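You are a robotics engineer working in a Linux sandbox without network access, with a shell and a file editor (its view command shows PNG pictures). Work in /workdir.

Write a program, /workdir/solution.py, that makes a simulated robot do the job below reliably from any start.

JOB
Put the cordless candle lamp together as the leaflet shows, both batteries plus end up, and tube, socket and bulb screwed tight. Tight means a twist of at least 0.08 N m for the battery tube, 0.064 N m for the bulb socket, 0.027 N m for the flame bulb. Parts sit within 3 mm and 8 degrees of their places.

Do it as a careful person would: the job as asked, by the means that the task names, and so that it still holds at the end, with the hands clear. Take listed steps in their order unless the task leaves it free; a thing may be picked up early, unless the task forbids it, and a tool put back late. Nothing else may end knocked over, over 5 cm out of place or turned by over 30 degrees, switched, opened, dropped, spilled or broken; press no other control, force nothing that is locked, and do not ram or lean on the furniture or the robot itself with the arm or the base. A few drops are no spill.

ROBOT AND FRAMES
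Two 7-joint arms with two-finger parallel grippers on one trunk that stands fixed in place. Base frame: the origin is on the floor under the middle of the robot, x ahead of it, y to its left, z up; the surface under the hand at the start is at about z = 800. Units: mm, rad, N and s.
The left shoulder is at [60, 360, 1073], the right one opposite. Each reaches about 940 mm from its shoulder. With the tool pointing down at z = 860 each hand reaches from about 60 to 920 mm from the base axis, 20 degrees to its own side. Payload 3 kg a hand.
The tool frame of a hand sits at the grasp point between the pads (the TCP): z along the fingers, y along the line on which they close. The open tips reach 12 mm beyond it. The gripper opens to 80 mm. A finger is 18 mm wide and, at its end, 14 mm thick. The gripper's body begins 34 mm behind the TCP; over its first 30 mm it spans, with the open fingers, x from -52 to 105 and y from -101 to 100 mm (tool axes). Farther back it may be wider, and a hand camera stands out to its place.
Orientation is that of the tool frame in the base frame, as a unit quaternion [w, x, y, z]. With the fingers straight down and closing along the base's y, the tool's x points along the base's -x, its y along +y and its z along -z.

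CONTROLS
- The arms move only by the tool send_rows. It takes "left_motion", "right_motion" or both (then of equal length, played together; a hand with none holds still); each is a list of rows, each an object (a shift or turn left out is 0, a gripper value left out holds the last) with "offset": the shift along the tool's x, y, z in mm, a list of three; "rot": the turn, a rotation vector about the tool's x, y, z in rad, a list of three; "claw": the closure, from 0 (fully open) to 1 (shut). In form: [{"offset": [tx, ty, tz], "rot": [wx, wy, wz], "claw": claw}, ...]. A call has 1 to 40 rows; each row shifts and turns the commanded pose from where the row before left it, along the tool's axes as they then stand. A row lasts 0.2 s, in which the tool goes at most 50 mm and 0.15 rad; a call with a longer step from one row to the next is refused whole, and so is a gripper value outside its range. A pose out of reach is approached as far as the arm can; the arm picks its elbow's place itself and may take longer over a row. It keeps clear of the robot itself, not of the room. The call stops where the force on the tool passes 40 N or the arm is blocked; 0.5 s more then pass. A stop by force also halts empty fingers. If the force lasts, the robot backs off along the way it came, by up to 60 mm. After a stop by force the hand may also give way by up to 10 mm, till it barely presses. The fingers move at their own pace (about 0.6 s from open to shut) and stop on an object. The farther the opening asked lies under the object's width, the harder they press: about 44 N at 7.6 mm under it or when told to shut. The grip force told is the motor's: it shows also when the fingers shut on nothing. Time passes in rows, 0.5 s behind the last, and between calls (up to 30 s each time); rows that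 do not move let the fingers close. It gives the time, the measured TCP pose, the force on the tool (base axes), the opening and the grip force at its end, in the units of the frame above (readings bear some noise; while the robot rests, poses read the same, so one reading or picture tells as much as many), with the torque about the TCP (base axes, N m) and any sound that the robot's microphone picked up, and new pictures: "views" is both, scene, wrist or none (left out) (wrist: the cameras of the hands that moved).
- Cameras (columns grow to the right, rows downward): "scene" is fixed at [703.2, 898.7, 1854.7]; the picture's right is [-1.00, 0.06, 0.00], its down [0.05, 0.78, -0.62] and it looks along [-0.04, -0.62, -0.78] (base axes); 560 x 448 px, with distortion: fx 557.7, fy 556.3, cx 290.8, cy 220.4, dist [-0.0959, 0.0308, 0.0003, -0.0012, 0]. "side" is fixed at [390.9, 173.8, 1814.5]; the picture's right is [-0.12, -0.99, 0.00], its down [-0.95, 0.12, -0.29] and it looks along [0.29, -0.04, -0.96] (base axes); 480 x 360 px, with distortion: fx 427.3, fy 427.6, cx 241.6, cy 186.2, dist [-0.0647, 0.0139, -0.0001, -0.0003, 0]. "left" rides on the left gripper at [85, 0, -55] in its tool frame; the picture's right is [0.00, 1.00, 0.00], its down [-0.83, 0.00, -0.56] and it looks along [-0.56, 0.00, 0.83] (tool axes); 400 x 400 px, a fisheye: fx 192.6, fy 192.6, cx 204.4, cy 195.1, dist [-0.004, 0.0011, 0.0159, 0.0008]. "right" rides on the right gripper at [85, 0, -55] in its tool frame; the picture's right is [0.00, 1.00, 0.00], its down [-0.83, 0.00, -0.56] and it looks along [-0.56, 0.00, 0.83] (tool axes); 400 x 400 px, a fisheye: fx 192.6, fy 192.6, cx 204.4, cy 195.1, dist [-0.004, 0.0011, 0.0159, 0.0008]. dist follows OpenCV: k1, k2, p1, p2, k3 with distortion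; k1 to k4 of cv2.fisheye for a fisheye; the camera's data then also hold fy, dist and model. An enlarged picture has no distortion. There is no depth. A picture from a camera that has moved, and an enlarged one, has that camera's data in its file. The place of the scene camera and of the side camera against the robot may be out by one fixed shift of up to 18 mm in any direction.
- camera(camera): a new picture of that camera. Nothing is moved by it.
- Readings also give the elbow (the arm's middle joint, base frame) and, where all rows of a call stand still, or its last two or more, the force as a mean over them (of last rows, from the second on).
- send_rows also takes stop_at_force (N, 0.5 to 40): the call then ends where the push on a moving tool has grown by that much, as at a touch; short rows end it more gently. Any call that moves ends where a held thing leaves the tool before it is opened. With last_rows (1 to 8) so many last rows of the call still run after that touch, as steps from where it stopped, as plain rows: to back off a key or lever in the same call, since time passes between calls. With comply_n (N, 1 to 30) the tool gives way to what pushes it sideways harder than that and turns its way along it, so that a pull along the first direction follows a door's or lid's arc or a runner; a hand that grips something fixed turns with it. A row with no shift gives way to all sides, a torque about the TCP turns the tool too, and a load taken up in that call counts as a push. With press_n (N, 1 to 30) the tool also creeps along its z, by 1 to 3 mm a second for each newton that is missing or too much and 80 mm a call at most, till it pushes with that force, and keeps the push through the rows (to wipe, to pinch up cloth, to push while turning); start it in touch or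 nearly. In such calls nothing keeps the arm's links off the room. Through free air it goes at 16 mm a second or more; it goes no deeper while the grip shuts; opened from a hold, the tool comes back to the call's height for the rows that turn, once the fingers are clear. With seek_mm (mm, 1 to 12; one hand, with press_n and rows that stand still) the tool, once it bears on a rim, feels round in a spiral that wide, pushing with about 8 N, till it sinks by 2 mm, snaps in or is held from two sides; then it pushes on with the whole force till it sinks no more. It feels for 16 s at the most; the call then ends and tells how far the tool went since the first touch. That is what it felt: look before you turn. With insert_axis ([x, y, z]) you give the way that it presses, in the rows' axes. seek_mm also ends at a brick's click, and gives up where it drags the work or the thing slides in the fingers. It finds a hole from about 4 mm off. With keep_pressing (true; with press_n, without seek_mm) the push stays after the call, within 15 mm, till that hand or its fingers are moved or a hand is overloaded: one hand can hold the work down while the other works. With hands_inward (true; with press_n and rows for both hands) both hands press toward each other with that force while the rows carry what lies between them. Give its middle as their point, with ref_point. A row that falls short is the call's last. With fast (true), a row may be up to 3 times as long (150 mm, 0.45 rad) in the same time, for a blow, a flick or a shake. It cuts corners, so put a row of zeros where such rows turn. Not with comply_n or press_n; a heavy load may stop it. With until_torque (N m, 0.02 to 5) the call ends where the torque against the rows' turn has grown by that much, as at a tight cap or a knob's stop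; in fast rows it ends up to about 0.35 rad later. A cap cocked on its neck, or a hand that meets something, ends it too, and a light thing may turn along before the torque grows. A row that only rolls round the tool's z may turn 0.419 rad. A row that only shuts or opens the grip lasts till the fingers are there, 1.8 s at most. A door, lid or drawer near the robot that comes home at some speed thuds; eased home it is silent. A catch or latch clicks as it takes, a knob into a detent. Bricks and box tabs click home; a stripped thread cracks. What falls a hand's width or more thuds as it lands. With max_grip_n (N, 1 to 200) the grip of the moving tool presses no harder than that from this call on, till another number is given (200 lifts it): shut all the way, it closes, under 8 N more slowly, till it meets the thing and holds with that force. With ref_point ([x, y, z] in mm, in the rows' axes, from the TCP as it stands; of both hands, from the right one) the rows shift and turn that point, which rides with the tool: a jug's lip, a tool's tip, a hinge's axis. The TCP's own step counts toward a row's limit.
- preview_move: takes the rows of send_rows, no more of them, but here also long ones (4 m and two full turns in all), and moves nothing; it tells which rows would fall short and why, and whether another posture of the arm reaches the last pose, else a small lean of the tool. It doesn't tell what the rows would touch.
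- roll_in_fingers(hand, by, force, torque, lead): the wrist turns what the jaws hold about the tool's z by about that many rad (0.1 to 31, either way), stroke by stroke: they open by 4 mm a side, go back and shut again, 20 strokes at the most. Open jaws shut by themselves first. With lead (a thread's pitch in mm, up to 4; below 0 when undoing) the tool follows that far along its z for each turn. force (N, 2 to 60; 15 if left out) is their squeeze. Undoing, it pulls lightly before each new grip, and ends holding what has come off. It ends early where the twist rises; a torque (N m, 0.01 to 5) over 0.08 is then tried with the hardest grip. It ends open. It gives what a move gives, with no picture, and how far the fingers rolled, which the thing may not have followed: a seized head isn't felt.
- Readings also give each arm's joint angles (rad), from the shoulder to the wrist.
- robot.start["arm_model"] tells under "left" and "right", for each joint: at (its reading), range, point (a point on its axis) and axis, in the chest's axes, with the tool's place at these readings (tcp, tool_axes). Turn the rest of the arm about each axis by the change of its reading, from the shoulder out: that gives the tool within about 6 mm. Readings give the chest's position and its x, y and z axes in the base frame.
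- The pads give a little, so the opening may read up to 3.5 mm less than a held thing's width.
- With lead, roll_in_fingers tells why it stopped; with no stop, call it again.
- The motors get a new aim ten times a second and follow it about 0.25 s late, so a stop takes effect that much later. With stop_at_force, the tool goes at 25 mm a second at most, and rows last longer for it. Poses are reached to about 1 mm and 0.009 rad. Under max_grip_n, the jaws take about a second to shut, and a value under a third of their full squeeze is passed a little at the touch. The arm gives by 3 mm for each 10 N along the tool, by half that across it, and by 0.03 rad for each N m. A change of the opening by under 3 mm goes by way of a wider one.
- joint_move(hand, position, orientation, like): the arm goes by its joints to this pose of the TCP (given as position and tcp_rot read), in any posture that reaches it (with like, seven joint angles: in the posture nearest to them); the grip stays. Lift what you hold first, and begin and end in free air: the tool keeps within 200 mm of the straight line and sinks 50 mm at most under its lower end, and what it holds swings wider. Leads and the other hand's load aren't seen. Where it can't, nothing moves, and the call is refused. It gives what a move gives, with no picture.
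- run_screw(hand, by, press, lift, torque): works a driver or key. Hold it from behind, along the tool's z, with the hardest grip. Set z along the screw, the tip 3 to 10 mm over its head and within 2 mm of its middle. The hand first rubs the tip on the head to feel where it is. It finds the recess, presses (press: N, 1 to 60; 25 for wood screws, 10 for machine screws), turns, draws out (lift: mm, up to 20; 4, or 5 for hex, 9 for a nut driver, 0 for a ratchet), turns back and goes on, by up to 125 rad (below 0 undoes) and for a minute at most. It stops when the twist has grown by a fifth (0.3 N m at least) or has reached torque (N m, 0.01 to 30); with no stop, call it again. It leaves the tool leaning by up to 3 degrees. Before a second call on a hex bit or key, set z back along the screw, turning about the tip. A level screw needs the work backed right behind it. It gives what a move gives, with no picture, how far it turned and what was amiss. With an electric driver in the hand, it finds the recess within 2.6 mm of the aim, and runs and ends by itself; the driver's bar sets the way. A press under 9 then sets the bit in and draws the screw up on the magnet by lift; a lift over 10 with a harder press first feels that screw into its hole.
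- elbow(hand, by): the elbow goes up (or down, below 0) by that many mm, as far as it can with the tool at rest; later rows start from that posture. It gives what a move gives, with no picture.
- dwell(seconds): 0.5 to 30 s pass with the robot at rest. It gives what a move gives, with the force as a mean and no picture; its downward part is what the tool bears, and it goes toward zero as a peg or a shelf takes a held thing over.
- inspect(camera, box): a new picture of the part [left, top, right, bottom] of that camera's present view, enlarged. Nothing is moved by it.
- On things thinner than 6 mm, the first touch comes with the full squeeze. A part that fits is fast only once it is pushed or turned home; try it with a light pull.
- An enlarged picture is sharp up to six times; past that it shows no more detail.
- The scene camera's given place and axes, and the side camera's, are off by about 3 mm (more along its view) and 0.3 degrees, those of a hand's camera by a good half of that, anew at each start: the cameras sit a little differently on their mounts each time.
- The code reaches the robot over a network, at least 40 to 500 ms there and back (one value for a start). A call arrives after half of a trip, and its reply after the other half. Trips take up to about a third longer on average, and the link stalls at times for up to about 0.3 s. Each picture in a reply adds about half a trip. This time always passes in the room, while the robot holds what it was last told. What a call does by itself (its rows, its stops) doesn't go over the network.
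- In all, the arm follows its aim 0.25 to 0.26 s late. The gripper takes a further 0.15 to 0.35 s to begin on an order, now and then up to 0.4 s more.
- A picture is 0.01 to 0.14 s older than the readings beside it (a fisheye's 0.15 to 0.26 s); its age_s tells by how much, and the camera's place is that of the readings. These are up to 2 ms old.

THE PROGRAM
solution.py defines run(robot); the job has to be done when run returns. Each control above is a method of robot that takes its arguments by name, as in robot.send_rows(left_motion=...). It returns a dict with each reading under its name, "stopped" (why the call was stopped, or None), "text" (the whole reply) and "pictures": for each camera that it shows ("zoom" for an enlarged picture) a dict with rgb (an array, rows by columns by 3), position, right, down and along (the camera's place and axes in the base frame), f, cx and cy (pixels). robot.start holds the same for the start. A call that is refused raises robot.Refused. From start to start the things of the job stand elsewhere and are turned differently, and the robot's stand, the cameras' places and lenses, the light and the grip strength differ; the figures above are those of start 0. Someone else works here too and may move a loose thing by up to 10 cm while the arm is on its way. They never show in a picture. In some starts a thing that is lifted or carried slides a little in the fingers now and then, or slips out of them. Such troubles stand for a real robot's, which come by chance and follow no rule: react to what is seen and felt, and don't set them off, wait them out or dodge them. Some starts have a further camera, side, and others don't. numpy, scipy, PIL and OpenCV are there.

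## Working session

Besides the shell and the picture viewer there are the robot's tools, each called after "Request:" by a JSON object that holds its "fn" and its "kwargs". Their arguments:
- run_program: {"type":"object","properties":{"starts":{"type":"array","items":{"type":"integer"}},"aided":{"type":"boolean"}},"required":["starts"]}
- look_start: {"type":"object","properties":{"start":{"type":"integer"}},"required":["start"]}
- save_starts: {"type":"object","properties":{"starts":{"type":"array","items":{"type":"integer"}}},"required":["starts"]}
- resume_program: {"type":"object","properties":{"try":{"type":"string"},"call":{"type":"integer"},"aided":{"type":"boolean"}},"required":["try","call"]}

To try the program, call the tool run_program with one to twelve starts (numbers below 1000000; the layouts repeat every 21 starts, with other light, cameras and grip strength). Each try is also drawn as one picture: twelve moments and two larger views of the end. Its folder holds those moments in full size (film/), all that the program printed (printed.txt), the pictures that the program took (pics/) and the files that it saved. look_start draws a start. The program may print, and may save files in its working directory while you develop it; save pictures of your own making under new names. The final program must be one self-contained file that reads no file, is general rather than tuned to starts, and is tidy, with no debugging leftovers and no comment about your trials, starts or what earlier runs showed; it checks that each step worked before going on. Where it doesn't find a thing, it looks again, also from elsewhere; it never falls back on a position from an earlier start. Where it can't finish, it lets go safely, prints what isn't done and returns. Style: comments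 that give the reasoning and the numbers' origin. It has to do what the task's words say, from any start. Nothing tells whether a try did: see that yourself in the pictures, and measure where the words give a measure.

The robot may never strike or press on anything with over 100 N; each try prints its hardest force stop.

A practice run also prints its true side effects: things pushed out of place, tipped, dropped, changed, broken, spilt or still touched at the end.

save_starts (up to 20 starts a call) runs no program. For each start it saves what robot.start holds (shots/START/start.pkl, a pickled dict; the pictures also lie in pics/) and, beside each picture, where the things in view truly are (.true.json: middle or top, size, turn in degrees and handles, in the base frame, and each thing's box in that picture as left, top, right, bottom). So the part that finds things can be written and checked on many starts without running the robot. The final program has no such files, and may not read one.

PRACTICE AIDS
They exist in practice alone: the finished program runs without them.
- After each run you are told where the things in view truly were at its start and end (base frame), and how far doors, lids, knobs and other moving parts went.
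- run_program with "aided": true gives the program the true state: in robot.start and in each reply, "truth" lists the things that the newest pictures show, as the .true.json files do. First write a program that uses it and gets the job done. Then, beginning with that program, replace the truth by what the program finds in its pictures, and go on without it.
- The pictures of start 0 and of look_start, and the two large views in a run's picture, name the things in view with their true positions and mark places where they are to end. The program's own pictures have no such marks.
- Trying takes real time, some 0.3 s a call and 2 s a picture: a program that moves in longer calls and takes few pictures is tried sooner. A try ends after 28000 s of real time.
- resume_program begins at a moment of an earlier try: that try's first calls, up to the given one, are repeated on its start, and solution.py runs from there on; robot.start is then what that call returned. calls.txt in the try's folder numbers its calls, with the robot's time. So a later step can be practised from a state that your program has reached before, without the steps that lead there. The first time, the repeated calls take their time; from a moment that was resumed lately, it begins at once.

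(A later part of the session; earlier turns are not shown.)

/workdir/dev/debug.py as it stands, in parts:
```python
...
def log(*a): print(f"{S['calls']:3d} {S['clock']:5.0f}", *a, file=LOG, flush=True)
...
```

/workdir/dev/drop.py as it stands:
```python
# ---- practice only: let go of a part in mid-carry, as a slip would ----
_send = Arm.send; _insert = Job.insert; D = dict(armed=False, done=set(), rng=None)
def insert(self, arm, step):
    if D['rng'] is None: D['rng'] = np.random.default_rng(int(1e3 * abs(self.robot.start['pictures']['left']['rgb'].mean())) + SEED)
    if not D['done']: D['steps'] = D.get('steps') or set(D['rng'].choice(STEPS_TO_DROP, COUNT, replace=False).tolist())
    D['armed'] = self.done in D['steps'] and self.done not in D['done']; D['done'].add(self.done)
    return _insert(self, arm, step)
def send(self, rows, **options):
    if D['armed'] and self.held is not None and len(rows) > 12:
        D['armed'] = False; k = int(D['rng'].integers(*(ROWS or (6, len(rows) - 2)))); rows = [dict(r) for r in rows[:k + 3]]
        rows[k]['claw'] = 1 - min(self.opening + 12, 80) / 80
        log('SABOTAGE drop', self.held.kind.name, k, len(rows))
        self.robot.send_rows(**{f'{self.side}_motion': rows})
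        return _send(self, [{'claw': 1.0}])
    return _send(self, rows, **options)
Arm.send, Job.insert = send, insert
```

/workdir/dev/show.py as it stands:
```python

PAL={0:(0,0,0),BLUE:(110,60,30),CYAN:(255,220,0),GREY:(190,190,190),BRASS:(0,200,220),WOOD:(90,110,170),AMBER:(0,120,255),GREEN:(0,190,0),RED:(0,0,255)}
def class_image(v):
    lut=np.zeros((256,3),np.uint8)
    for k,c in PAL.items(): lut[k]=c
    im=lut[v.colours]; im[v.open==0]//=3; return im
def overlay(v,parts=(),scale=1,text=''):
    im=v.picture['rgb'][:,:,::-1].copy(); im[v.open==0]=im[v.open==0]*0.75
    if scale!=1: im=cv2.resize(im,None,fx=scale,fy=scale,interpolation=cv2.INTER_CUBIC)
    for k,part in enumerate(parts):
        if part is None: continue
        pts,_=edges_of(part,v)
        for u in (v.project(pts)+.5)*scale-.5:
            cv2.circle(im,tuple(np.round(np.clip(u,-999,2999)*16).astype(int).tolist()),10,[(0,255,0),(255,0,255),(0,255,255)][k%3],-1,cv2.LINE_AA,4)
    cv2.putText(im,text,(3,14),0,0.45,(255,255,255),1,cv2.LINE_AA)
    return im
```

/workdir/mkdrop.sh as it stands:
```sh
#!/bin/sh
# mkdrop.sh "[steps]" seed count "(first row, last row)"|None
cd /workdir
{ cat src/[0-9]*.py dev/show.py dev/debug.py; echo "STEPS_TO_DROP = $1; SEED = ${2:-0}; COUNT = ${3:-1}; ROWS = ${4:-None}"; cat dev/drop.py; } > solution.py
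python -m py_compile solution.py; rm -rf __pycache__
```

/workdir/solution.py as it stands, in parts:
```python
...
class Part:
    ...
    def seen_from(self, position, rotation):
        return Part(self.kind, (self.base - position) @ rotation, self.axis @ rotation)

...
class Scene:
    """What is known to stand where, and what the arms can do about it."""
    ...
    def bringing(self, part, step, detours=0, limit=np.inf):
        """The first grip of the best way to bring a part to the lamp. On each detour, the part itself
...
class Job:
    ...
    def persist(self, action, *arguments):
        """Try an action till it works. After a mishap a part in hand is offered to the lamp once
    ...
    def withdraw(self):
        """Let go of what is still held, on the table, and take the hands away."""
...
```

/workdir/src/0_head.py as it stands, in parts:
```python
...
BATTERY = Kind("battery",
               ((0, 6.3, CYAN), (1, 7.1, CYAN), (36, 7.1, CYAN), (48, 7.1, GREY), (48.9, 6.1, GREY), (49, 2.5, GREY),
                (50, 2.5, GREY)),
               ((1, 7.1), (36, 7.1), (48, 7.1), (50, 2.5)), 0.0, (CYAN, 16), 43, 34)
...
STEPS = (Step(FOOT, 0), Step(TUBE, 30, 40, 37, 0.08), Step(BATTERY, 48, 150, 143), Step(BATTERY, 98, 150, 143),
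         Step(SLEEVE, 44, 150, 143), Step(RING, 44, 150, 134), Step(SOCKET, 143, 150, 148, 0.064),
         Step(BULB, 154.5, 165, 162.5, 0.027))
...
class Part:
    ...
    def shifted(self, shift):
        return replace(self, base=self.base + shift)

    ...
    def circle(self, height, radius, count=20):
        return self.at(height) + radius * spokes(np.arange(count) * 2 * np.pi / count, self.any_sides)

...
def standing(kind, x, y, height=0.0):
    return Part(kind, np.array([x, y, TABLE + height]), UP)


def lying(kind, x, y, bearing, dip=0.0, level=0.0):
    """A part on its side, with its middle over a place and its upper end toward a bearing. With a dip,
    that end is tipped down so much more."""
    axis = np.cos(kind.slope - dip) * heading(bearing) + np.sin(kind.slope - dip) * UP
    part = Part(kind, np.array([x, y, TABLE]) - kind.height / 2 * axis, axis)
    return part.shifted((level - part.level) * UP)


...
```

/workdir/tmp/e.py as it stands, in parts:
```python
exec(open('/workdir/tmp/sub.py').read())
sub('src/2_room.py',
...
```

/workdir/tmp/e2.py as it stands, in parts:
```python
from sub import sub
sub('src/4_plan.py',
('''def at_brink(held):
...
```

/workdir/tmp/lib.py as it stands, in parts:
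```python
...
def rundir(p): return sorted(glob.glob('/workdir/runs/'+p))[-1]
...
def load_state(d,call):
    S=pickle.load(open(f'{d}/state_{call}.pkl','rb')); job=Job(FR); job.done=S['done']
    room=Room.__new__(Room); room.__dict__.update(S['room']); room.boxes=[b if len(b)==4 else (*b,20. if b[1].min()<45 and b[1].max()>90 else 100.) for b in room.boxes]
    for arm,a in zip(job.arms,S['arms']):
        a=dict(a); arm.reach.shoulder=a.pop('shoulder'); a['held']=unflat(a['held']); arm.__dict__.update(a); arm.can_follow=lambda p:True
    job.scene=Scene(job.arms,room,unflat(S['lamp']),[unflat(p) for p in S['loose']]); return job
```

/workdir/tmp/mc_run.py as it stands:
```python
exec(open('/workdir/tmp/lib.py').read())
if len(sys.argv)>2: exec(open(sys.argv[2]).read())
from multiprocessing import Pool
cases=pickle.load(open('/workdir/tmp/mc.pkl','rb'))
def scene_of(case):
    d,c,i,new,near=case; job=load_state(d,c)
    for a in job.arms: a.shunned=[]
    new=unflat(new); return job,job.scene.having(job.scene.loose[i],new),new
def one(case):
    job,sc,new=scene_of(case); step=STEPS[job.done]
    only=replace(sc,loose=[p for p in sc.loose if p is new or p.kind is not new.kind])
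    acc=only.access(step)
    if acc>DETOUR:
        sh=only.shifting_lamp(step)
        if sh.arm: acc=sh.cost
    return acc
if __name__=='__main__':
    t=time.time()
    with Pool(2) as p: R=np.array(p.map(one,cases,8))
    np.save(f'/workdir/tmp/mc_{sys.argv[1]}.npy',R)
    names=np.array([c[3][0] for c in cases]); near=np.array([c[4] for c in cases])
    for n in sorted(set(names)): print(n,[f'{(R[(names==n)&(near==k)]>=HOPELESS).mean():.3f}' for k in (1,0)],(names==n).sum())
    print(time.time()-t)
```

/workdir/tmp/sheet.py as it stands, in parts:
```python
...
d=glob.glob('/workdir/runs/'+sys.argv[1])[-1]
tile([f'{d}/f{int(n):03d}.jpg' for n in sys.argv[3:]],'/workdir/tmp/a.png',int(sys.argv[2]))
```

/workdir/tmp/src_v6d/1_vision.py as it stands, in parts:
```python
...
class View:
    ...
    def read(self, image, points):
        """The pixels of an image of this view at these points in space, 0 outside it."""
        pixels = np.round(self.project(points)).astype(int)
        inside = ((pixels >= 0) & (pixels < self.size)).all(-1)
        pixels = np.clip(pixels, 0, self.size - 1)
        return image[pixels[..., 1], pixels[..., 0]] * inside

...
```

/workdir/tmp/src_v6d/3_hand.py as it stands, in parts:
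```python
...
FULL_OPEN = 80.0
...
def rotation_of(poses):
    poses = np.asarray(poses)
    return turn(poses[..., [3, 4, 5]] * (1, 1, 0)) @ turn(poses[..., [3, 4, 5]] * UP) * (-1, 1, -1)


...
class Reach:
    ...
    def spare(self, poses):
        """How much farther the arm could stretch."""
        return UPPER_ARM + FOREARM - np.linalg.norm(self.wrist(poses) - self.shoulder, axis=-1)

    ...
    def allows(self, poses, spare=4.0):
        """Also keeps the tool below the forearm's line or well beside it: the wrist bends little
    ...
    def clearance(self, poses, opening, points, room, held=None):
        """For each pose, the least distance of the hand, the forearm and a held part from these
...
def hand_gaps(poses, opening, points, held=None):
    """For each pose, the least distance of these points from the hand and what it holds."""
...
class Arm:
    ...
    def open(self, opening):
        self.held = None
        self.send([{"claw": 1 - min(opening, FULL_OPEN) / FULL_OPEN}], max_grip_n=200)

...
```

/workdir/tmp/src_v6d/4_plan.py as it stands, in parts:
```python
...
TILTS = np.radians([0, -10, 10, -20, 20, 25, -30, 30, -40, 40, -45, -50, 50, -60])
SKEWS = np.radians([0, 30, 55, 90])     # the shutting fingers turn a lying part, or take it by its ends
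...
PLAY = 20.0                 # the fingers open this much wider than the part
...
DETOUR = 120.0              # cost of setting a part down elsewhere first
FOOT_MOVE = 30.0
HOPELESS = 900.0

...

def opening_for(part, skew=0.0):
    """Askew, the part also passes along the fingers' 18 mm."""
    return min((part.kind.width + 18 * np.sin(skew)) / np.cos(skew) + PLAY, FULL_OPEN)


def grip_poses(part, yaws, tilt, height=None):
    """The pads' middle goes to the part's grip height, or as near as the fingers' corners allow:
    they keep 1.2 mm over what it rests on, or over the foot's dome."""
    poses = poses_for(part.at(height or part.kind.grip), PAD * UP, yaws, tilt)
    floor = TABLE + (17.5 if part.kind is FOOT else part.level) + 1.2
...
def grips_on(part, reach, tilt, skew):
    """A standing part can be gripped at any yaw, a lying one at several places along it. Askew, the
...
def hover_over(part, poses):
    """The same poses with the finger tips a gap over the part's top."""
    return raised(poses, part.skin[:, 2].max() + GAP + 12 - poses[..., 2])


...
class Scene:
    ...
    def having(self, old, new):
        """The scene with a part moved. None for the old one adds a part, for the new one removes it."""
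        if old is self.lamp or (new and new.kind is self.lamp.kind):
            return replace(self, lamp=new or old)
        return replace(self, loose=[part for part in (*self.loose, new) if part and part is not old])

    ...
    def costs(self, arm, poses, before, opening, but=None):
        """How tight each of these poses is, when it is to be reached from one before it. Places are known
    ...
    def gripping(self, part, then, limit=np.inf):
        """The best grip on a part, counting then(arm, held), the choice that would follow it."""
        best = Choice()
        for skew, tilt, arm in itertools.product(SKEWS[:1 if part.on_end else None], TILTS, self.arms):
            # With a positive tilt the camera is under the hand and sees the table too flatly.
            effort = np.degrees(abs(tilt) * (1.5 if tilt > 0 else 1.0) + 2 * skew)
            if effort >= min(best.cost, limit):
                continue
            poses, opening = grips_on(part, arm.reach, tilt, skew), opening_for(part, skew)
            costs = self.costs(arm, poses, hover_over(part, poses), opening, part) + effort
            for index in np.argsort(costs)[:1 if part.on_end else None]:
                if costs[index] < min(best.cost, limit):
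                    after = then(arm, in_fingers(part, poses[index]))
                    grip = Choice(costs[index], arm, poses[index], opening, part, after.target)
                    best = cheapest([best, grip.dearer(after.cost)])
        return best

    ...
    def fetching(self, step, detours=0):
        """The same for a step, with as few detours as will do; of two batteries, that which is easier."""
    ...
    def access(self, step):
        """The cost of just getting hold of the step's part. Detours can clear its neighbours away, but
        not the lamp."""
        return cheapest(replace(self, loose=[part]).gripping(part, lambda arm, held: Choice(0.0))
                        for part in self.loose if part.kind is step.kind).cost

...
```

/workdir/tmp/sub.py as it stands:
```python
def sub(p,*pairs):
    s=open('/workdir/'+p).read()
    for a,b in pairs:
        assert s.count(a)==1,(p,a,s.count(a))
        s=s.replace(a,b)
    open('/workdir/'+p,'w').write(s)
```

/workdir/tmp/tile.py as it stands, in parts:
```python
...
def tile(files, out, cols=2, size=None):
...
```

```bash
cd /workdir && cat > tmp/mc_show.py <<'E'
import sys; tag=sys.argv[1]; sys.argv=sys.argv[:1]
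exec(open('/workdir/tmp/mc_run.py').read().split("if __name__")[0])
R=np.load(f'/workdir/tmp/mc_{tag}.npy'); ims=[]
for j in np.flatnonzero(R>=HOPELESS):
    job,sc,new=scene_of(cases[j]); cen=new.middle
    im=np.full((400,400,3),255,np.uint8)
    def px(p): return (np.stack([200-(p[...,1]-cen[1]),200-(p[...,0]-cen[0])],-1)).astype(int)
    room=sc.room; cv2.rectangle(im,*px(np.array([[room.front,room.left],[room.back,room.right]])).tolist(),(200,150,100),2)
    for pts,col in [(room.points,(150,150,150))]+[(p.skin,(0,0,255) if p is new else (0,130,0)) for p in sc.parts]:
        for u in px(pts): cv2.circle(im,u.tolist(),2,col,-1)
    cv2.putText(im,f'{j} {new.kind.name[-6:]} {cen[0]:.0f} {cen[1]:.0f}',(3,24),0,0.9,(0,0,0),2); cv2.rectangle(im,(0,0),(399,399),(0,0,0),1); ims.append(cv2.resize(im,(190,190),interpolation=cv2.INTER_AREA))
tile(ims,'/workdir/tmp/a.png',7)
E
python3 tmp/mc_show.py base
```

```text
(no output)
```

View /workdir/tmp/a.png

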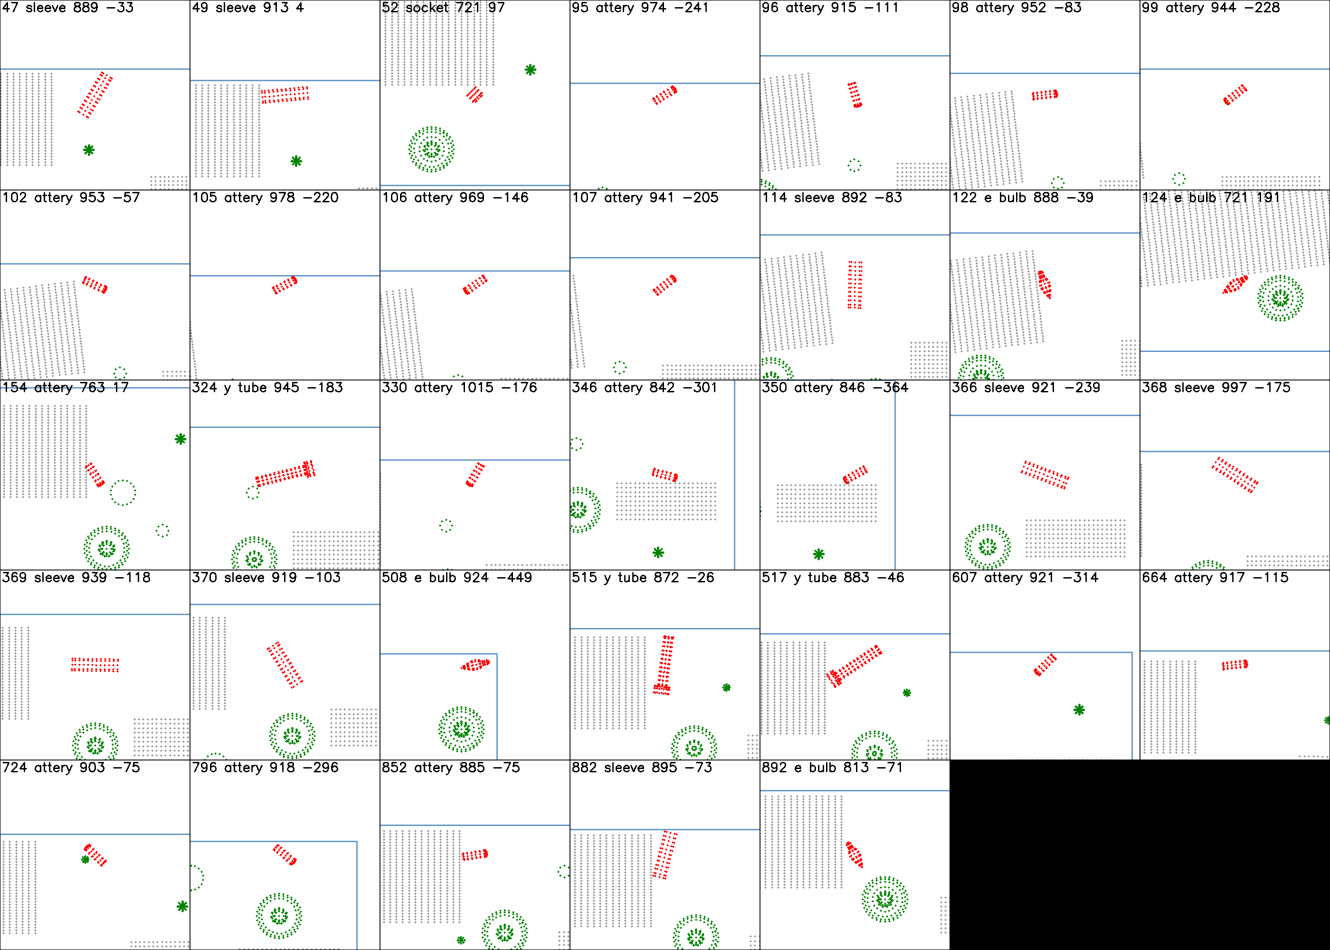

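```bash
cd /workdir && cat > tmp/mc_try.py <<'E'
import sys; sys.argv=sys.argv[:1]
exec(open('/workdir/tmp/mc_run.py').read().split("if __name__")[0])
R=np.load(f'/workdir/tmp/mc_base.npy')
def best(sc,part,skews,tilts,asides):
    out=np.inf,None
    sc=replace(sc,loose=[part])
    for skew,tilt,arm,aside in itertools.product(np.radians(skews),np.radians(tilts),sc.arms,asides):
        poses=grips_on(part,arm.reach,tilt,skew); op=opening_for(part,skew)
        if not len(poses): continue
        if aside:
            need=part.kind.height if skew==SKEWS[-1] else op-PLAY
            poses=shifted(poses,aside*((80-need)/2-4)*rotation_of(poses)[...,1]); op=80
        c=sc.costs(arm,poses,hover_over(part,poses),op,part).min()
        if c<out[0]: out=round(c),(round(np.degrees(skew)),round(np.degrees(tilt)),aside)
    return out if out[1] else '-'
T=np.degrees(TILTS)
def f(j):
    job,sc,new=scene_of(cases[j])
    return j,new.kind.name,'aside',best(sc,new,[0,90],T,[-1,1]),'aside+skew',best(sc,new,[30,55],T,[-1,1]),'fine',best(sc,new,[0,15,30,42,55,65,90],[*T,-35,35,-55,45,-70],[0])
with Pool(2) as p:
    for r in p.imap(f,np.flatnonzero(R>=HOPELESS)): print(*r)
E
OMP_NUM_THREADS=1 OPENBLAS_NUM_THREADS=1 python3 tmp/mc_try.py
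```

```text
47 candle sleeve aside - aside+skew (202, (30, -40, 1)) fine -
49 candle sleeve aside - aside+skew - fine -
52 bulb socket aside - aside+skew - fine -
95 battery aside - aside+skew - fine -
96 battery aside (7, (0, -30, 1)) aside+skew - fine -
98 battery aside - aside+skew - fine -
99 battery aside - aside+skew (59, (30, -40, 1)) fine -
102 battery aside - aside+skew - fine -
105 battery aside - aside+skew - fine -
106 battery aside - aside+skew - fine -
107 battery aside - aside+skew (48, (30, -40, 1)) fine (264, (42, -40, 0))
114 candle sleeve aside - aside+skew - fine -
122 flame bulb aside - aside+skew - fine -
124 flame bulb aside - aside+skew - fine -
154 battery aside - aside+skew - fine -
324 battery tube aside - aside+skew - fine -
330 battery aside - aside+skew - fine -
346 battery aside - aside+skew - fine -
350 battery aside - aside+skew (60, (30, 0, -1)) fine -
366 candle sleeve aside - aside+skew (33, (55, -30, -1)) fine -
368 candle sleeve aside - aside+skew - fine -
369 candle sleeve aside - aside+skew - fine -
370 candle sleeve aside - aside+skew - fine -
508 flame bulb aside - aside+skew - fine -
515 battery tube aside - aside+skew - fine -
517 battery tube aside - aside+skew - fine -
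607 battery aside - aside+skew (174, (30, 30, -1)) fine (174, (42, 30, 0))
664 battery aside - aside+skew - fine -
724 battery aside (204, (0, 30, 1)) aside+skew (259, (30, -45, -1)) fine -
796 battery aside - aside+skew - fine -
852 battery aside - aside+skew - fine -
882 candle sleeve aside - aside+skew - fine -
892 flame bulb aside - aside+skew - fine -
```

```bash
cd /workdir && cat dev/resume.py; grep -n '' runs/053_start311/calls.txt | sed -n '95,130p' | cut -c1-200; cat tmp/sub.py; cat tmp/sum.py | head -40
```

```text
# ---- practice only: go on from the middle of an earlier try ----
_init = Job.__init__
def init(self, robot):
    first = pickle.load(open(f'/workdir/shots/{START}/start.pkl', 'rb')); now = robot.start
    robot.start = first; _init(self, robot); robot.start = now
    for arm in self.arms: arm.take_readings(now); arm.aim = arm.pose
    self.done, self.offers = DONE, OFFERS
Job.__init__ = init
def _run(robot):
    job = Job(robot)
    with suppress(Trouble):
        for step in STEPS[DONE:UNTIL]:
            job.persist(job.add, step)
    job.withdraw(); print('done', job.done)
95:95 190.2 s send_rows
96:96 192.2 s send_rows
97:97 193.4 s send_rows
98:98 195.0 s send_rows
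99:99 195.1 s preview_move
100:100 198.1 s send_rows
101:101 198.2 s inspect
102:102 198.4 s inspect
103:103 198.8 s preview_move
104:104 203.4 s send_rows
105:105 205.9 s send_rows
106:106 206.0 s inspect
107:107 207.5 s send_rows
108:108 209.3 s send_rows
109:109 210.5 s send_rows
110:110 210.6 s preview_move
111:111 213.2 s send_rows
112:112 213.3 s preview_move
113:113 217.7 s send_rows
114:114 217.8 s inspect
115:115 217.9 s inspect
116:116 218.1 s preview_move
117:117 221.3 s send_rows
118:118 221.4 s inspect
119:119 221.5 s inspect
120:120 221.7 s preview_move
121:121 225.9 s send_rows
122:122 227.4 s joint_move
123:123 227.5 s preview_move
124:124 232.1 s send_rows
125:125 232.2 s inspect
126:126 232.4 s inspect
127:127 232.5 s preview_move
128:128 235.7 s send_rows
129:129 235.8 s inspect
130:130 236.0 s inspect
def sub(p,*pairs):
    s=open('/workdir/'+p).read()
    for a,b in pairs:
        assert s.count(a)==1,(p,a,s.count(a))
        s=s.replace(a,b)
    open('/workdir/'+p,'w').write(s)
import sys,glob,re
for d in sorted(glob.glob('/workdir/runs/'+sys.argv[1])):
    L=open(d+'/log.txt').read().splitlines(); out=[]
    for i,l in enumerate(L):
        if 'trouble in' in l and (i+1==len(L) or 'trouble in' not in L[i+1]): out.append(l[:3].strip()+':'+l.split('trouble in ')[1][:70])
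        if 'seek_mm' in l: out.append(l[:3].strip()+':seek'+(re.findall(r'touch: (\[.*?\])',l) or [''])[0])
        if 'left the tool' in l: out.append(l[:3].strip()+':SLIP'+re.findall(r'(\[.*?\]) F',l)[0]+re.findall(r'row \d+',l)[0]+'/'+re.findall(r'n=(\d+)',l)[0])
        if 'heard' in l: out.append(l[:3].strip()+':'+re.findall(r'heard[^\'"]*',l)[0][:30])
        if 'preview' in l or 'REFUSED' in l: out.append(l[:3].strip()+':'+l[12:130])
        m=re.search(r'fit1s? (.*?) moved \[(.*?)\]',l)
        if m and abs(float(m[2].split()[2]))>2.5 and 'fit2 lamp' not in L[i-1] and 'fit1' not in L[i-1]: out.append(l[:3].strip()+f':slid {m[1]} {m[2].split()[2]}')
        if re.search(r' spot .*\+0 ',l): out.append(l[:3].strip()+':'+l[10:70])
    print(d.split('/')[-1],L[-1][:9],' | '.join(out)[:int(sys.argv[2]) if len(sys.argv)>2 else 700])
```

```bash
cd /workdir && grep -n "opening_for\|SKEWS" src/*.py && python3 - <<'E'
exec(open('/workdir/tmp/sub.py').read())
sub('src/4_plan.py',
('''def opening_for(part, skew=0.0):
    """Askew, the part also passes along the fingers' 18 mm."""
    return min((part.kind.width + 18 * np.sin(skew)) / np.cos(skew) + PLAY, FULL_OPEN)
''','''def opening_for(part, skew=0.0):
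    """Askew, the part also passes along the fingers' 18 mm."""
    return min((part.kind.width + 18 * np.sin(skew)) / np.cos(skew) + PLAY, FULL_OPEN)


def slack_about(part, skew):
    """How far the wide open hand can stand to one side of a lying part, with a finger 4 mm from it."""
    return (FULL_OPEN - (opening_for(part, skew) - PLAY if skew < SKEWS[-1] else part.kind.height)) / 2 - 4
'''),
('''FOOT_MOVE = 30.0
''','''SWEEP = 200.0               # cost of having one finger sweep a lying part over to the other
FOOT_MOVE = 30.0
'''),
('''        for skew, tilt, arm in itertools.product(SKEWS[:1 if part.on_end else None], TILTS, self.arms):
            # With a positive tilt the camera is under the hand and sees the table too flatly.
            effort = np.degrees(abs(tilt) * (1.5 if tilt > 0 else 1.0) + 2 * skew)
''','''        ways = [(0, 0.0)] if part.on_end else itertools.product((0, -1, 1), SKEWS)
        for (side, skew), tilt, arm in itertools.product(ways, TILTS, self.arms):
            # With a positive tilt the camera is under the hand and sees the table too flatly.
            effort = np.degrees(abs(tilt) * (1.5 if tilt > 0 else 1.0) + 2 * skew) + SWEEP * abs(side)
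'''),
('''            costs = self.costs(arm, poses, hover_over(part, poses), opening, part) + effort
''','''            if side and len(poses):
                poses, opening = shifted(poses, side * slack_about(part, skew) * rotation_of(poses)[..., 1]), FULL_OPEN
            costs = self.costs(arm, poses, hover_over(part, poses), opening, part) + effort
'''))
E
cat > tmp/t_311.py <<'E'
exec(open('/workdir/tmp/lib.py').read())
job=load_state(rundir('054_start311'),134); sc0=job.scene
for a in job.arms: a.shunned=[]
old=[p for p in sc0.loose if p.kind is BATTERY][0]
sc0=sc0.having(sc0.lamp,standing(sc0.lamp.kind,666,20))
for x,y,b in ((877,-18,111),(875,-16,108),(875,-17,114)):
    part=lying(BATTERY,x,y,np.radians(b)); sc=sc0.having(old,part)
    t=time.time(); c=sc.fetching(STEPS[3],2); print(sc.access(STEPS[3]), c.cost,c.pose,c.target and c.target.base,time.time()-t)
E
python3 tmp/t_311.py
```

```text
src/4_plan.py:11:SKEWS = np.radians([0, 30, 55, 90])     # the shutting fingers turn a lying part, or take it by its ends
src/4_plan.py:42:def opening_for(part, skew=0.0):
src/4_plan.py:62:    if skew < SKEWS[-1]:
src/4_plan.py:168:        for skew, tilt, arm in itertools.product(SKEWS[:1 if part.on_end else None], TILTS, self.arms):
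src/4_plan.py:173:            poses, opening = grips_on(part, arm.reach, tilt, skew), opening_for(part, skew)
src/4_plan.py:191:        choice = self.easiest(arm, poses, lookout_poses(self.lamp, held, step, yaws), opening_for(held), self.lamp)
src/4_plan.py:223:        skew = SKEWS[-1] * by_ends(held)
src/4_plan.py:227:        return replace(self.easiest(arm, poses, hover_over(target, poses), opening_for(held, skew), but), target=target)
src/5_job.py:169:            self.travel(arm, pose, opening=opening_for(step))
src/5_job.py:258:        self.travel(arm, self.scene.vantage(arm, lamp, 0.0, yaw), opening=opening_for(step))
src/5_job.py:267:            arm.open(opening_for(step))
src/5_job.py:338:            arm.open(opening_for(part))
src/5_job.py:348:        arm.move(hover_over(part, pose), opening=opening_for(part))
src/5_job.py:372:                arm.open(opening_for(step))
inf inf None None 7.274918556213379
inf inf None None 7.578567981719971
inf inf None None 7.357829570770264
```

```bash
cd /workdir && cat > tmp/t_311c.py <<'E'
exec(open('/workdir/tmp/lib.py').read())
job=load_state(rundir('054_start311'),134); sc=job.scene
for a in job.arms: a.shunned=[]
old=[p for p in sc.loose if p.kind is BATTERY][0]
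sc=sc.having(sc.lamp,standing(sc.lamp.kind,666,20))
part=lying(BATTERY,877,-18,np.radians(111)); sc=sc.having(old,part); arm=job.arms[0]
for skew in SKEWS[2:]:
  for tilt in np.radians([-60,-50,-45,-40,-35,30,35,40,50]):
    for side in (-1,1):
        poses=grips_on(part,arm.reach,tilt,skew)
        if not len(poses): continue
        poses=shifted(poses, side * slack_about(part, skew) * rotation_of(poses)[..., 1])
        for p,h in zip(poses,hover_over(part,poses)):
            sp=min(arm.reach.spare(p),arm.reach.spare(h)); al=arm.reach.allows(p)&arm.reach.allows(h)
            if sp<0: continue
            c=[[arm.reach.clearance(q,80,pts,sc.room)[0] for q in (p,h)] for pts in (sc.room.points,sc.lamp.skin,np.zeros((1,3)))]
            if np.min(c)>-12: print(round(np.degrees(skew)),round(np.degrees(tilt)),side,np.degrees(p[5]).round(),f'spare {sp:.0f} {al}',np.ravel(c),f'hand {hand_gaps(p[None],80,sc.room.points)[0]:.0f}')
E
python3 tmp/t_311c.py
```

```text
90 -50 1 201.0 spare 30 False [-11.2   0.    2.5  23.1   2.5  27.5] hand 0
90 -45 -1 201.0 spare 28 True [ 0.   0.  -0.6 -3.4  8.6 30.3] hand 0
90 -45 1 201.0 spare 23 True [ 0.   0.  -9.4 -9.9  8.6 16.8] hand 0
90 -45 1 201.0 spare 29 True [ 0.   0.  -2.5 -3.8  8.6 22.5] hand 0
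```

```bash
cd /workdir && cat > dev/sweep.py <<'E'
# ---- practice only: the first grip on each toppled part is a sweeping one ----
_fetching = Scene.fetching; _costs = Scene.costs; W = dict(part=None, n=0, skew=0)
def costs(self, arm, poses, before, opening, but=None):
    c = _costs(self, arm, poses, before, opening, but)
    if but is not None and but is W['part'] and len(poses) and np.linalg.norm((poses[0, :3] - but.middle)[:2]) < 70 and sys._getframe(1).f_code.co_name == 'gripping':
        f = sys._getframe(1).f_locals
        if not f['side'] or f['skew'] != W['skew']: c = c + np.inf
    return c
def fetching(self, step, detours=0):
    P = [p for p in self.loose if p.kind is step.kind and not p.on_end]
    if P and detours and W['n'] < 3:
        W['n'] += 1
        for skew in D['rng'].permutation(SKEWS):
            W['part'], W['skew'] = P[0], skew
            c = self.bringing(P[0], step, 1, HOPELESS); W['part'] = None
            if c.cost < np.inf and c.part is P[0]:
                log('SABOTAGE sweep', step.kind.name, round(np.degrees(skew)), 'local', P[0].seen_from(c.pose[:3], rotation_of(c.pose)).middle); return c
    return _fetching(self, step, detours)
import sys
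Scene.costs, Scene.fetching = costs, fetching
def _run(robot):
    job = Job(robot)
    with suppress(Trouble):
        job.persist(job.place_foot)
        for step in STEPS[1:5]: job.persist(job.add, step)
    job.withdraw(); print('done', job.done)
E
./mkdrop.sh "[2,3,4]" 5 3 "(3,6)" && cat dev/sweep.py >> solution.py && python3 -m py_compile solution.py; rm -rf __pycache__
```

```text
(no output)
```

Request:
{"fn": "run_program", "kwargs": {"starts": [170,171,172,173,174,175], "aided": true}}

```text
start 170: the program ran to its end; ended at 687 s after 409 calls; force stops 0; side effects: none; picture: runs/055_start170/film.png
truly, at the start (base frame, mm): weighted lamp foot middle [726.0, 51.0, 820.0], turned -175.0 degrees; battery middle [662.0, -234.0, 825.0], turned -30.0 degrees; battery middle [820.0, -227.0, 825.0], turned -5.0 degrees; candle sleeve middle [767.0, -52.0, 848.0], turned -21.0 degrees; holly ring middle [723.0, 359.0, 808.0], turned 109.0 degrees; battery tube middle [636.0, 73.0, 860.0], turned -145.0 degrees; bulb socket middle [647.0, 175.0, 811.0], turned 56.0 degrees; flame bulb middle [684.0, -64.0, 829.0], turned 52.0 degrees; drilled parts block middle [730.0, -200.0, 810.0], turned -90.0 degrees; leaflet middle [889.0, 320.0, 933.0], turned -90.0 degrees
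truly, at the end (base frame, mm): weighted lamp foot middle [727.0, 52.0, 820.0], turned -176.0 degrees; battery middle [727.0, 52.0, 923.0], turned 103.0 degrees; battery middle [728.0, 52.0, 873.0], turned -170.0 degrees; candle sleeve middle [767.0, -52.0, 848.0], turned -21.0 degrees; holly ring middle [723.0, 359.0, 808.0], turned 109.0 degrees; battery tube middle [727.0, 52.0, 890.0], turned -144.0 degrees; bulb socket middle [647.0, 175.0, 811.0], turned 56.0 degrees; flame bulb middle [684.0, -64.0, 829.0], turned 52.0 degrees
truly, parts that move: top wrapping sideboard drawer slides from 0 (shut) to 308 (open) mm: 0 at the start, 0 to 0 on the way, 0 at the end; right wrapping sideboard door turns from 0 (shut) to 108 (open) degrees: 0 at the start, 0 to 0 on the way, 0 at the end
Step 3, attempt 1: the battery left the fingers.
Step 4, attempt 1: the battery left the fingers.
Step 4, attempt 2: the battery does not sit as it should.
Step 4, attempt 3: the battery does not sit as it should.
Step 4, attempt 4: the fingers do not reach the battery on the lamp.
Step 4, attempt 5: the battery does not sit as it should.
Step 4, attempt 6: the battery does not sit as it should.
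Step 4, attempt 7: the fingers do not reach the battery on the lamp.
Step 4, attempt 8: the battery does not sit as it should.
Step 4, attempt 9: the battery does not sit as it should.
Step 4, attempt 10: the fingers do not reach the battery on the lamp.
Step 4, attempt 11: the battery does not sit as it should.
Step 4, attempt 12: the battery does not sit as it should.
done 3
robot time 687 s, calls 409, real 860 s

start 171: the program ran to its end; ended at 619 s after 357 calls; force stops 0; side effects: lamp cell on the floor; picture: runs/055_start171/film.png
truly, at the start (base frame, mm): weighted lamp foot middle [860.0, -318.0, 820.0], turned 85.0 degrees; battery middle [956.0, -198.0, 825.0], turned 152.0 degrees; battery middle [655.0, 25.0, 825.0], turned 101.0 degrees; candle sleeve middle [765.0, -112.0, 848.0], turned -88.0 degrees; holly ring middle [668.0, -128.0, 808.0], turned 73.0 degrees; battery tube middle [804.0, -187.0, 860.0], turned 105.0 degrees; bulb socket middle [657.0, 170.0, 811.0], turned -147.0 degrees; flame bulb middle [680.0, -35.0, 829.0], turned -93.0 degrees; leaflet middle [837.0, 186.0, 933.0], turned -83.0 degrees; drilled parts block middle [730.0, -300.0, 810.0], turned -90.0 degrees
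truly, at the end (base frame, mm): weighted lamp foot middle [685.0, 92.0, 820.0], turned 78.0 degrees; battery middle [956.0, -198.0, 825.0], turned 152.0 degrees; battery middle [555.0, 139.0, 7.0], turned -100.0 degrees; candle sleeve middle [765.0, -112.0, 848.0], turned -88.0 degrees; holly ring middle [668.0, -128.0, 808.0], turned 73.0 degrees; battery tube middle [685.0, 92.0, 890.0], turned 167.0 degrees; bulb socket middle [657.0, 170.0, 811.0], turned -147.0 degrees; flame bulb middle [680.0, -35.0, 829.0], turned -93.0 degrees
truly, parts that move: top wrapping sideboard drawer slides from 0 (shut) to 308 (open) mm: 0 at the start, 0 to 0 on the way, 0 at the end
Step 3, attempt 1: the battery left the fingers.
Step 3, attempt 2: the battery does not sit as it should.
Step 3, attempt 3: the battery does not sit as it should.
Step 3, attempt 4: the battery is not to be seen on the lamp.
Step 3, attempt 5: the battery does not sit as it should.
Step 3, attempt 6: the battery does not sit as it should.
Step 3, attempt 7: the battery is not to be seen on the lamp.
Step 3, attempt 8: the battery does not sit as it should.
Step 3, attempt 9: the battery does not sit as it should.
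Step 3, attempt 10: the battery is not to be seen on the lamp.
Step 3, attempt 11: the battery does not sit as it should.
Step 3, attempt 12: the battery does not sit as it should.
done 2
robot time 619 s, calls 357, real 747 s

start 172: the program ran to its end; ended at 794 s after 434 calls; force stops 0; side effects: none; picture: runs/055_start172/film.png
truly, at the start (base frame, mm): weighted lamp foot middle [607.0, -9.0, 820.0], turned 171.0 degrees; battery middle [693.0, -164.0, 825.0], turned -8.0 degrees; battery middle [568.0, -209.0, 825.0], turned -63.0 degrees; candle sleeve middle [645.0, -126.0, 848.0], turned 120.0 degrees; holly ring middle [725.0, -43.0, 808.0], turned -116.0 degrees; battery tube middle [851.0, -251.0, 860.0], turned 152.0 degrees; bulb socket middle [644.0, 299.0, 811.0], turned -10.0 degrees; flame bulb middle [838.0, -164.0, 829.0], turned -108.0 degrees; drilled parts block middle [680.0, -300.0, 810.0], turned -90.0 degrees; leaflet middle [811.0, 246.0, 933.0], turned -90.0 degrees
truly, at the end (base frame, mm): weighted lamp foot middle [607.0, -8.0, 820.0], turned 173.0 degrees; battery middle [607.0, -8.0, 873.0], turned 61.0 degrees; battery middle [607.0, -8.0, 923.0], turned -107.0 degrees; candle sleeve middle [608.0, -8.0, 892.0], turned 48.0 degrees; holly ring middle [725.0, -43.0, 808.0], turned -116.0 degrees; battery tube middle [607.0, -8.0, 890.0], turned -141.0 degrees; bulb socket middle [644.0, 299.0, 811.0], turned -10.0 degrees; flame bulb middle [682.0, 109.0, 829.0], turned -104.0 degrees; drilled parts block middle [680.0, -300.0, 810.0], turned -90.0 degrees; tissue box middle [729.0, 601.0, 836.0], turned -72.0 degrees
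truly, parts that move: top wrapping sideboard drawer slides from 0 (shut) to 308 (open) mm: 0 at the start, 0 to 0 on the way, 0 at the end; right wrapping sideboard door turns from 0 (shut) to 108 (open) degrees: 0 at the start, 0 to 0 on the way, 0 at the end
Step 2, attempt 1: the battery tube left the fingers.
Step 3, attempt 1: the battery left the fingers.
Step 3, attempt 2: the battery left the fingers.
Step 3, attempt 3: the battery left the fingers.
Step 3, attempt 4: the battery is not to be seen on the lamp.
Step 4, attempt 1: the battery left the fingers.
Step 4, attempt 2: the battery left the fingers.
Step 4, attempt 3: the battery left the fingers.
Step 5, attempt 1: the candle sleeve left the fingers.
done 5
robot time 794 s, calls 434, real 978 s

start 173: the program ran to its end; ended at 924 s after 466 calls; force stops 0; side effects: lamp sleeve on the floor; picture: runs/055_start173/film.png
truly, at the start (base frame, mm): weighted lamp foot middle [694.0, -80.0, 820.0], turned 140.0 degrees; battery middle [606.0, -380.0, 825.0], turned 35.0 degrees; battery middle [757.0, -235.0, 825.0], turned 28.0 degrees; candle sleeve middle [598.0, -8.0, 848.0], turned -86.0 degrees; holly ring middle [582.0, -133.0, 808.0], turned -93.0 degrees; battery tube middle [578.0, 98.0, 860.0], turned -167.0 degrees; bulb socket middle [641.0, 187.0, 811.0], turned 104.0 degrees; flame bulb middle [596.0, -207.0, 829.0], turned 53.0 degrees; leaflet middle [787.0, 229.0, 933.0], turned -88.0 degrees; drilled parts block middle [680.0, -300.0, 810.0], turned -90.0 degrees
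truly, at the end (base frame, mm): weighted lamp foot middle [695.0, -80.0, 820.0], turned 146.0 degrees; battery middle [694.0, -80.0, 873.0], turned 13.0 degrees; battery middle [695.0, -80.0, 923.0], turned -149.0 degrees; candle sleeve middle [402.0, 326.0, 13.0], turned -171.0 degrees; holly ring middle [582.0, -133.0, 808.0], turned -93.0 degrees; battery tube middle [695.0, -80.0, 890.0], turned -177.0 degrees; bulb socket middle [641.0, 187.0, 811.0], turned 104.0 degrees; flame bulb middle [596.0, -207.0, 829.0], turned 53.0 degrees; drilled parts block middle [680.0, -300.0, 810.0], turned -90.0 degrees; tissue box middle [729.0, 601.0, 836.0], turned -72.0 degrees
truly, parts that move: top wrapping sideboard drawer slides from 0 (shut) to 308 (open) mm: 0 at the start, 0 to 0 on the way, 0 at the end; right wrapping sideboard door turns from 0 (shut) to 108 (open) degrees: 0 at the start, 0 to 0 on the way, 0 at the end
Step 3, attempt 1: the battery left the fingers.
Step 4, attempt 1: the battery left the fingers.
Step 5, attempt 1: the candle sleeve left the fingers.
Step 5, attempt 2: the candle sleeve does not sit as it should.
Step 5, attempt 3: the candle sleeve does not sit as it should.
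Step 5, attempt 4: the candle sleeve is not to be seen on the lamp.
Step 5, attempt 5: the candle sleeve does not sit as it should.
Step 5, attempt 6: the candle sleeve does not sit as it should.
Step 5, attempt 7: the candle sleeve is not to be seen on the lamp.
Step 5, attempt 8: the candle sleeve does not sit as it should.
Step 5, attempt 9: the candle sleeve does not sit as it should.
Step 5, attempt 10: the candle sleeve is not to be seen on the lamp.
Step 5, attempt 11: the candle sleeve does not sit as it should.
Step 5, attempt 12: the candle sleeve does not sit as it should.
done 4
robot time 924 s, calls 466, real 1022 s

start 174: the program ran to its end; ended at 508 s after 261 calls; force stops 0; side effects: none; picture: runs/055_start174/film.png
truly, at the start (base frame, mm): weighted lamp foot middle [735.0, -35.0, 820.0], turned -103.0 degrees; battery middle [704.0, -122.0, 825.0], turned 40.0 degrees; battery middle [589.0, -131.0, 825.0], turned 53.0 degrees; candle sleeve middle [898.0, -271.0, 848.0], turned 92.0 degrees; holly ring middle [614.0, 38.0, 808.0], turned -36.0 degrees; battery tube middle [772.0, -159.0, 860.0], turned 86.0 degrees; bulb socket middle [598.0, 272.0, 811.0], turned 169.0 degrees; flame bulb middle [619.0, -319.0, 829.0], turned 161.0 degrees; leaflet middle [823.0, 269.0, 933.0], turned -93.0 degrees; drilled parts block middle [680.0, -250.0, 810.0], turned -90.0 degrees
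truly, at the end (base frame, mm): weighted lamp foot middle [686.0, -39.0, 820.0], turned -109.0 degrees; battery middle [686.0, -40.0, 923.0], turned 79.0 degrees; battery middle [685.0, -39.0, 873.0], turned 83.0 degrees; candle sleeve middle [686.0, -40.0, 892.0], turned 144.0 degrees; holly ring middle [614.0, 38.0, 808.0], turned -36.0 degrees; battery tube middle [686.0, -39.0, 890.0], turned 89.0 degrees; bulb socket middle [598.0, 272.0, 811.0], turned 169.0 degrees; flame bulb middle [619.0, -319.0, 829.0], turned 161.0 degrees; drilled parts block middle [680.0, -265.0, 810.0], turned -94.0 degrees; tissue box middle [729.0, 651.0, 836.0], turned -72.0 degrees
truly, parts that move: top wrapping sideboard drawer slides from 0 (shut) to 308 (open) mm: 0 at the start, 0 to 0 on the way, 0 at the end; right wrapping sideboard door turns from 0 (shut) to 108 (open) degrees: 0 at the start, 0 to 0 on the way, 0 at the end
Step 3, attempt 1: the battery left the fingers.
Step 4, attempt 1: the battery left the fingers.
Step 5, attempt 1: the candle sleeve left the fingers.
done 5
robot time 508 s, calls 261, real 618 s

start 175: the program ran to its end; ended at 580 s after 361 calls; force stops 0; side effects: lamp cell on the floor; picture: runs/055_start175/film.png
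truly, at the start (base frame, mm): weighted lamp foot middle [810.0, -84.0, 820.0], turned 115.0 degrees; battery middle [709.0, -245.0, 825.0], turned -114.0 degrees; battery middle [667.0, -31.0, 825.0], turned -77.0 degrees; candle sleeve middle [908.0, -116.0, 848.0], turned 17.0 degrees; holly ring middle [707.0, 43.0, 808.0], turned 12.0 degrees; battery tube middle [869.0, -212.0, 860.0], turned -43.0 degrees; bulb socket middle [755.0, 113.0, 811.0], turned 96.0 degrees; flame bulb middle [680.0, -285.0, 829.0], turned -154.0 degrees; drilled parts block middle [780.0, -300.0, 810.0], turned -90.0 degrees; leaflet middle [920.0, 235.0, 933.0], turned -90.0 degrees
truly, at the end (base frame, mm): weighted lamp foot middle [772.0, -113.0, 820.0], turned -22.0 degrees; battery middle [709.0, -245.0, 825.0], turned -114.0 degrees; battery middle [617.0, 196.0, 7.0], turned -89.0 degrees; candle sleeve middle [908.0, -116.0, 848.0], turned 17.0 degrees; holly ring middle [707.0, 43.0, 808.0], turned 12.0 degrees; battery tube middle [772.0, -113.0, 890.0], turned -151.0 degrees; bulb socket middle [755.0, 113.0, 811.0], turned 96.0 degrees; flame bulb middle [680.0, -285.0, 829.0], turned -154.0 degrees
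truly, parts that move: top wrapping sideboard drawer slides from 0 (shut) to 308 (open) mm: 0 at the start, 0 to 0 on the way, 0 at the end; right wrapping sideboard door turns from 0 (shut) to 108 (open) degrees: 0 at the start, 0 to 0 on the way, 0 at the end
Step 3, attempt 1: the battery left the fingers.
Step 3, attempt 2: the battery does not sit as it should.
Step 3, attempt 3: the battery does not sit as it should.
Step 3, attempt 4: the battery is not to be seen on the lamp.
Step 3, attempt 5: the battery does not sit as it should.
Step 3, attempt 6: the battery does not sit as it should.
Step 3, attempt 7: the battery is not to be seen on the lamp.
Step 3, attempt 8: the battery does not sit as it should.
Step 3, attempt 9: the battery does not sit as it should.
Step 3, attempt 10: the battery is not to be seen on the lamp.
Step 3, attempt 11: the battery does not sit as it should.
Step 3, attempt 12: the battery does not sit as it should.
done 2
robot time 580 s, calls 361, real 709 s
```

```bash
cd /workdir && cp tmp/final_v6.py solution.py; grep -h "SABOTAGE\|trouble in \(insert\|set_down\|pick_up\)" runs/055_start17[0234]/log.txt | cut -c1-150; grep -v '^ *[0-9]* *[0-9]*   \. ' runs/055_start170/log.txt | grep -v 'spot \(candle\|flame\|holly\|bulb\|lamp\)\|0.00$' | cut -c1-200 | awk '$1>=120 && $1<=215'
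```

```text
 70   128 SABOTAGE drop battery 4 7
 72   132 ! trouble in insert the battery left the fingers
 91   155 SABOTAGE sweep battery 30 local [  1.2 -22.1   8.8]
122   221 SABOTAGE drop battery 5 8
124   225 ! trouble in insert the battery left the fingers
 31    61 ! trouble in insert the battery tube left the fingers
103   185 SABOTAGE drop battery 5 8
105   189 ! trouble in insert the battery left the fingers
126   216 SABOTAGE sweep battery 90 local [ -6.  -11.    6.1]
142   260 SABOTAGE sweep battery 90 local [ -6.  -11.    6.1]
151   292 ! trouble in set_down the battery left the fingers
173   321 SABOTAGE sweep battery 90 local [  3.7 -11.   10.5]
202   390 ! trouble in insert the battery left the fingers
260   478 SABOTAGE drop battery 5 8
262   481 ! trouble in insert the battery left the fingers
292   527 ! trouble in insert the battery left the fingers
338   606 ! trouble in insert the battery left the fingers
389   706 SABOTAGE drop candle sleeve 4 7
391   709 ! trouble in insert the candle sleeve left the fingers
 70   146 SABOTAGE drop battery 5 8
 72   151 ! trouble in insert the battery left the fingers
 90   176 SABOTAGE sweep battery 30 local [ -3.9 -22.1   9. ]
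120   244 SABOTAGE drop battery 4 7
122   248 ! trouble in insert the battery left the fingers
141   276 SABOTAGE sweep battery 90 local [  6.  -11.    6.1]
157   328 SABOTAGE sweep battery 90 local [ 6.  11.   6.1]
199   424 SABOTAGE drop candle sleeve 3 6
201   428 ! trouble in insert the candle sleeve left the fingers
 85   160 SABOTAGE drop battery 4 7
 87   164 ! trouble in insert the battery left the fingers
105   185 SABOTAGE sweep battery 90 local [  5.1 -11.    8.6]
121   239 SABOTAGE sweep battery 0 local [ 1.  28.9  8.8]
149   293 SABOTAGE drop battery 3 6
151   296 ! trouble in insert the battery left the fingers
170   319 SABOTAGE sweep battery 30 local [ 0.1 23.1  7.7]
217   432 SABOTAGE drop candle sleeve 5 8
219   437 ! trouble in insert the candle sleeve left the fingers
121   221 > insert right battery
122   221 SABOTAGE drop battery 5 8
124   225 ! trouble in insert the battery left the fingers
124   225 ! trouble in add the battery left the fingers
124   225 > survey
142   246 spot battery in v30+7 0.38 [ 651.1 -267.4  800. ] [0.0, 0.0, 1.0] err [-0.9  2.6  0. ] tilt 0/180
142   246 spot battery in v30+7 0.34 [ 652.1 -305.6  807.1] [-0.03, 1.0, 0.0] err [ -0.7 -10.6 -17.9] tilt 90/180
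142   246 > add battery
142   246 > fetch battery
142   246 > pick_up right battery cost 4 [651.08, -267.4, 846.0, 0.0, -0.0, 0.84] -> None
148   262 #19 v39 fit2 battery moved [ 2.2 -1.8  0. ] s=0.41 like=0.51/1.00 err [1.3 0.8 0. ] tilt 0/180 local [-0.7 -2.6 76.7] 0.0
151   266 > insert right battery
154   273 #20 v40 fit1 battery moved [0.  0.  1.6] s=0.48 like=0.56/0.81 err [-1.3  1.5  1. ] tilt 0/180 local [ 0.   0.  43.3] -0.0
154   273 #21 v40 fit1 battery moved [0.  0.  1.6] s=0.48 like=0.56/0.81 err [-1.3  1.5  1. ] tilt 0/180 local [ 0.   0.  43.3] -0.0
154   273 #22 v40 fit1s battery moved [-6.1  3.4  3.7] s=0.48 like=0.69/0.80 err [-3.8  2.9  2.8] tilt 10/180 local [-7.   0.  41.2] -9.5
154   273 #23 v40 fit2s battery moved [-9.6  5.4 -1.6] s=0.50 like=0.68/0.86 err [-8.9  5.7 -2.3] tilt 5/180 local [-11.    0.   46.5] -5.3
154   273 #24 v40 fit2 lamp moved [1.3 0.8 0. ] s=0.67 like=0.89/0.79 err [0.4 0.2 0. ] tilt 0/0 local [ 19.5  -1.6 209.3] -0.0
160   287 > confirm battery right
163   290 #25 v41 fit2 lamp moved [1.8 0.6 0. ] s=0.37 like=0.85/1.00 err [0.5 1.  0. ] tilt 0/0 local [ 86.4  -0.2 177.3] -0.0
164   290 #26 v42 cap [727.5  53.  899. ] 0.32 other level 0.12
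164   290 ! trouble in confirm the battery does not sit as it should
164   290 ! trouble in add the battery does not sit as it should
164   290 > survey
182   316 spot battery in v43+7 0.00 [717.5 326.4 800. ] [0.0, 0.0, 1.0] err [-10.5 274.4 -48. ] tilt 0/0
182   316 spot battery in v43+7 0.02 [700.6 326.1 816.5] [0.96, -0.21, -0.2] err [ -3.5 268.9 -61.5] tilt 101/0
182   316 > add battery
182   316 > confirm battery 
187   330 #27 v51 fit2 lamp moved [1.7 0.  0. ] s=0.35 like=0.83/1.00 err [ 0.7 -0.4  0. ] tilt 0/0 local [ 85.4  -1.1 177.4] 0.2
188   330 #28 v52 cap [727.7  51.6 899. ] 0.32 other level 0.13
188   330 ! trouble in confirm the battery does not sit as it should
188   330 ! trouble in add the battery does not sit as it should
188   330 > survey
207   356 spot battery in v53+7 -0.00 [707.3 315.3 800. ] [0.0, 0.0, 1.0] err [-20.7 263.3 -48. ] tilt 0/0
207   356 spot battery in v53+7 0.03 [698.7 328.4 816.5] [0.95, -0.25, -0.2] err [ -5.6 270.1 -61.5] tilt 101/0
207   356 > add battery
207   356 > take_on_lamp battery 
212   371 #29 v61 fit2 lamp moved [1.1 0.1 0. ] s=0.59 like=0.80/1.00 err [0.4 0.2 0. ] tilt 0/0 local [  0.6  -2.  174.8] 0.1
212   371 #30 v61 fit1 battery moved [ 0.   0.  -2.2] s=0.47 like=0.10/1.00 err [0.4 0.2 3.8] tilt 0/180 local [ 0.4 -1.6 73. ] 0.1
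212   371 ! trouble in take_on_lamp the fingers do not reach the battery on the lamp
212   371 ! trouble in add the fingers do not reach the battery on the lamp
212   371 > survey
```

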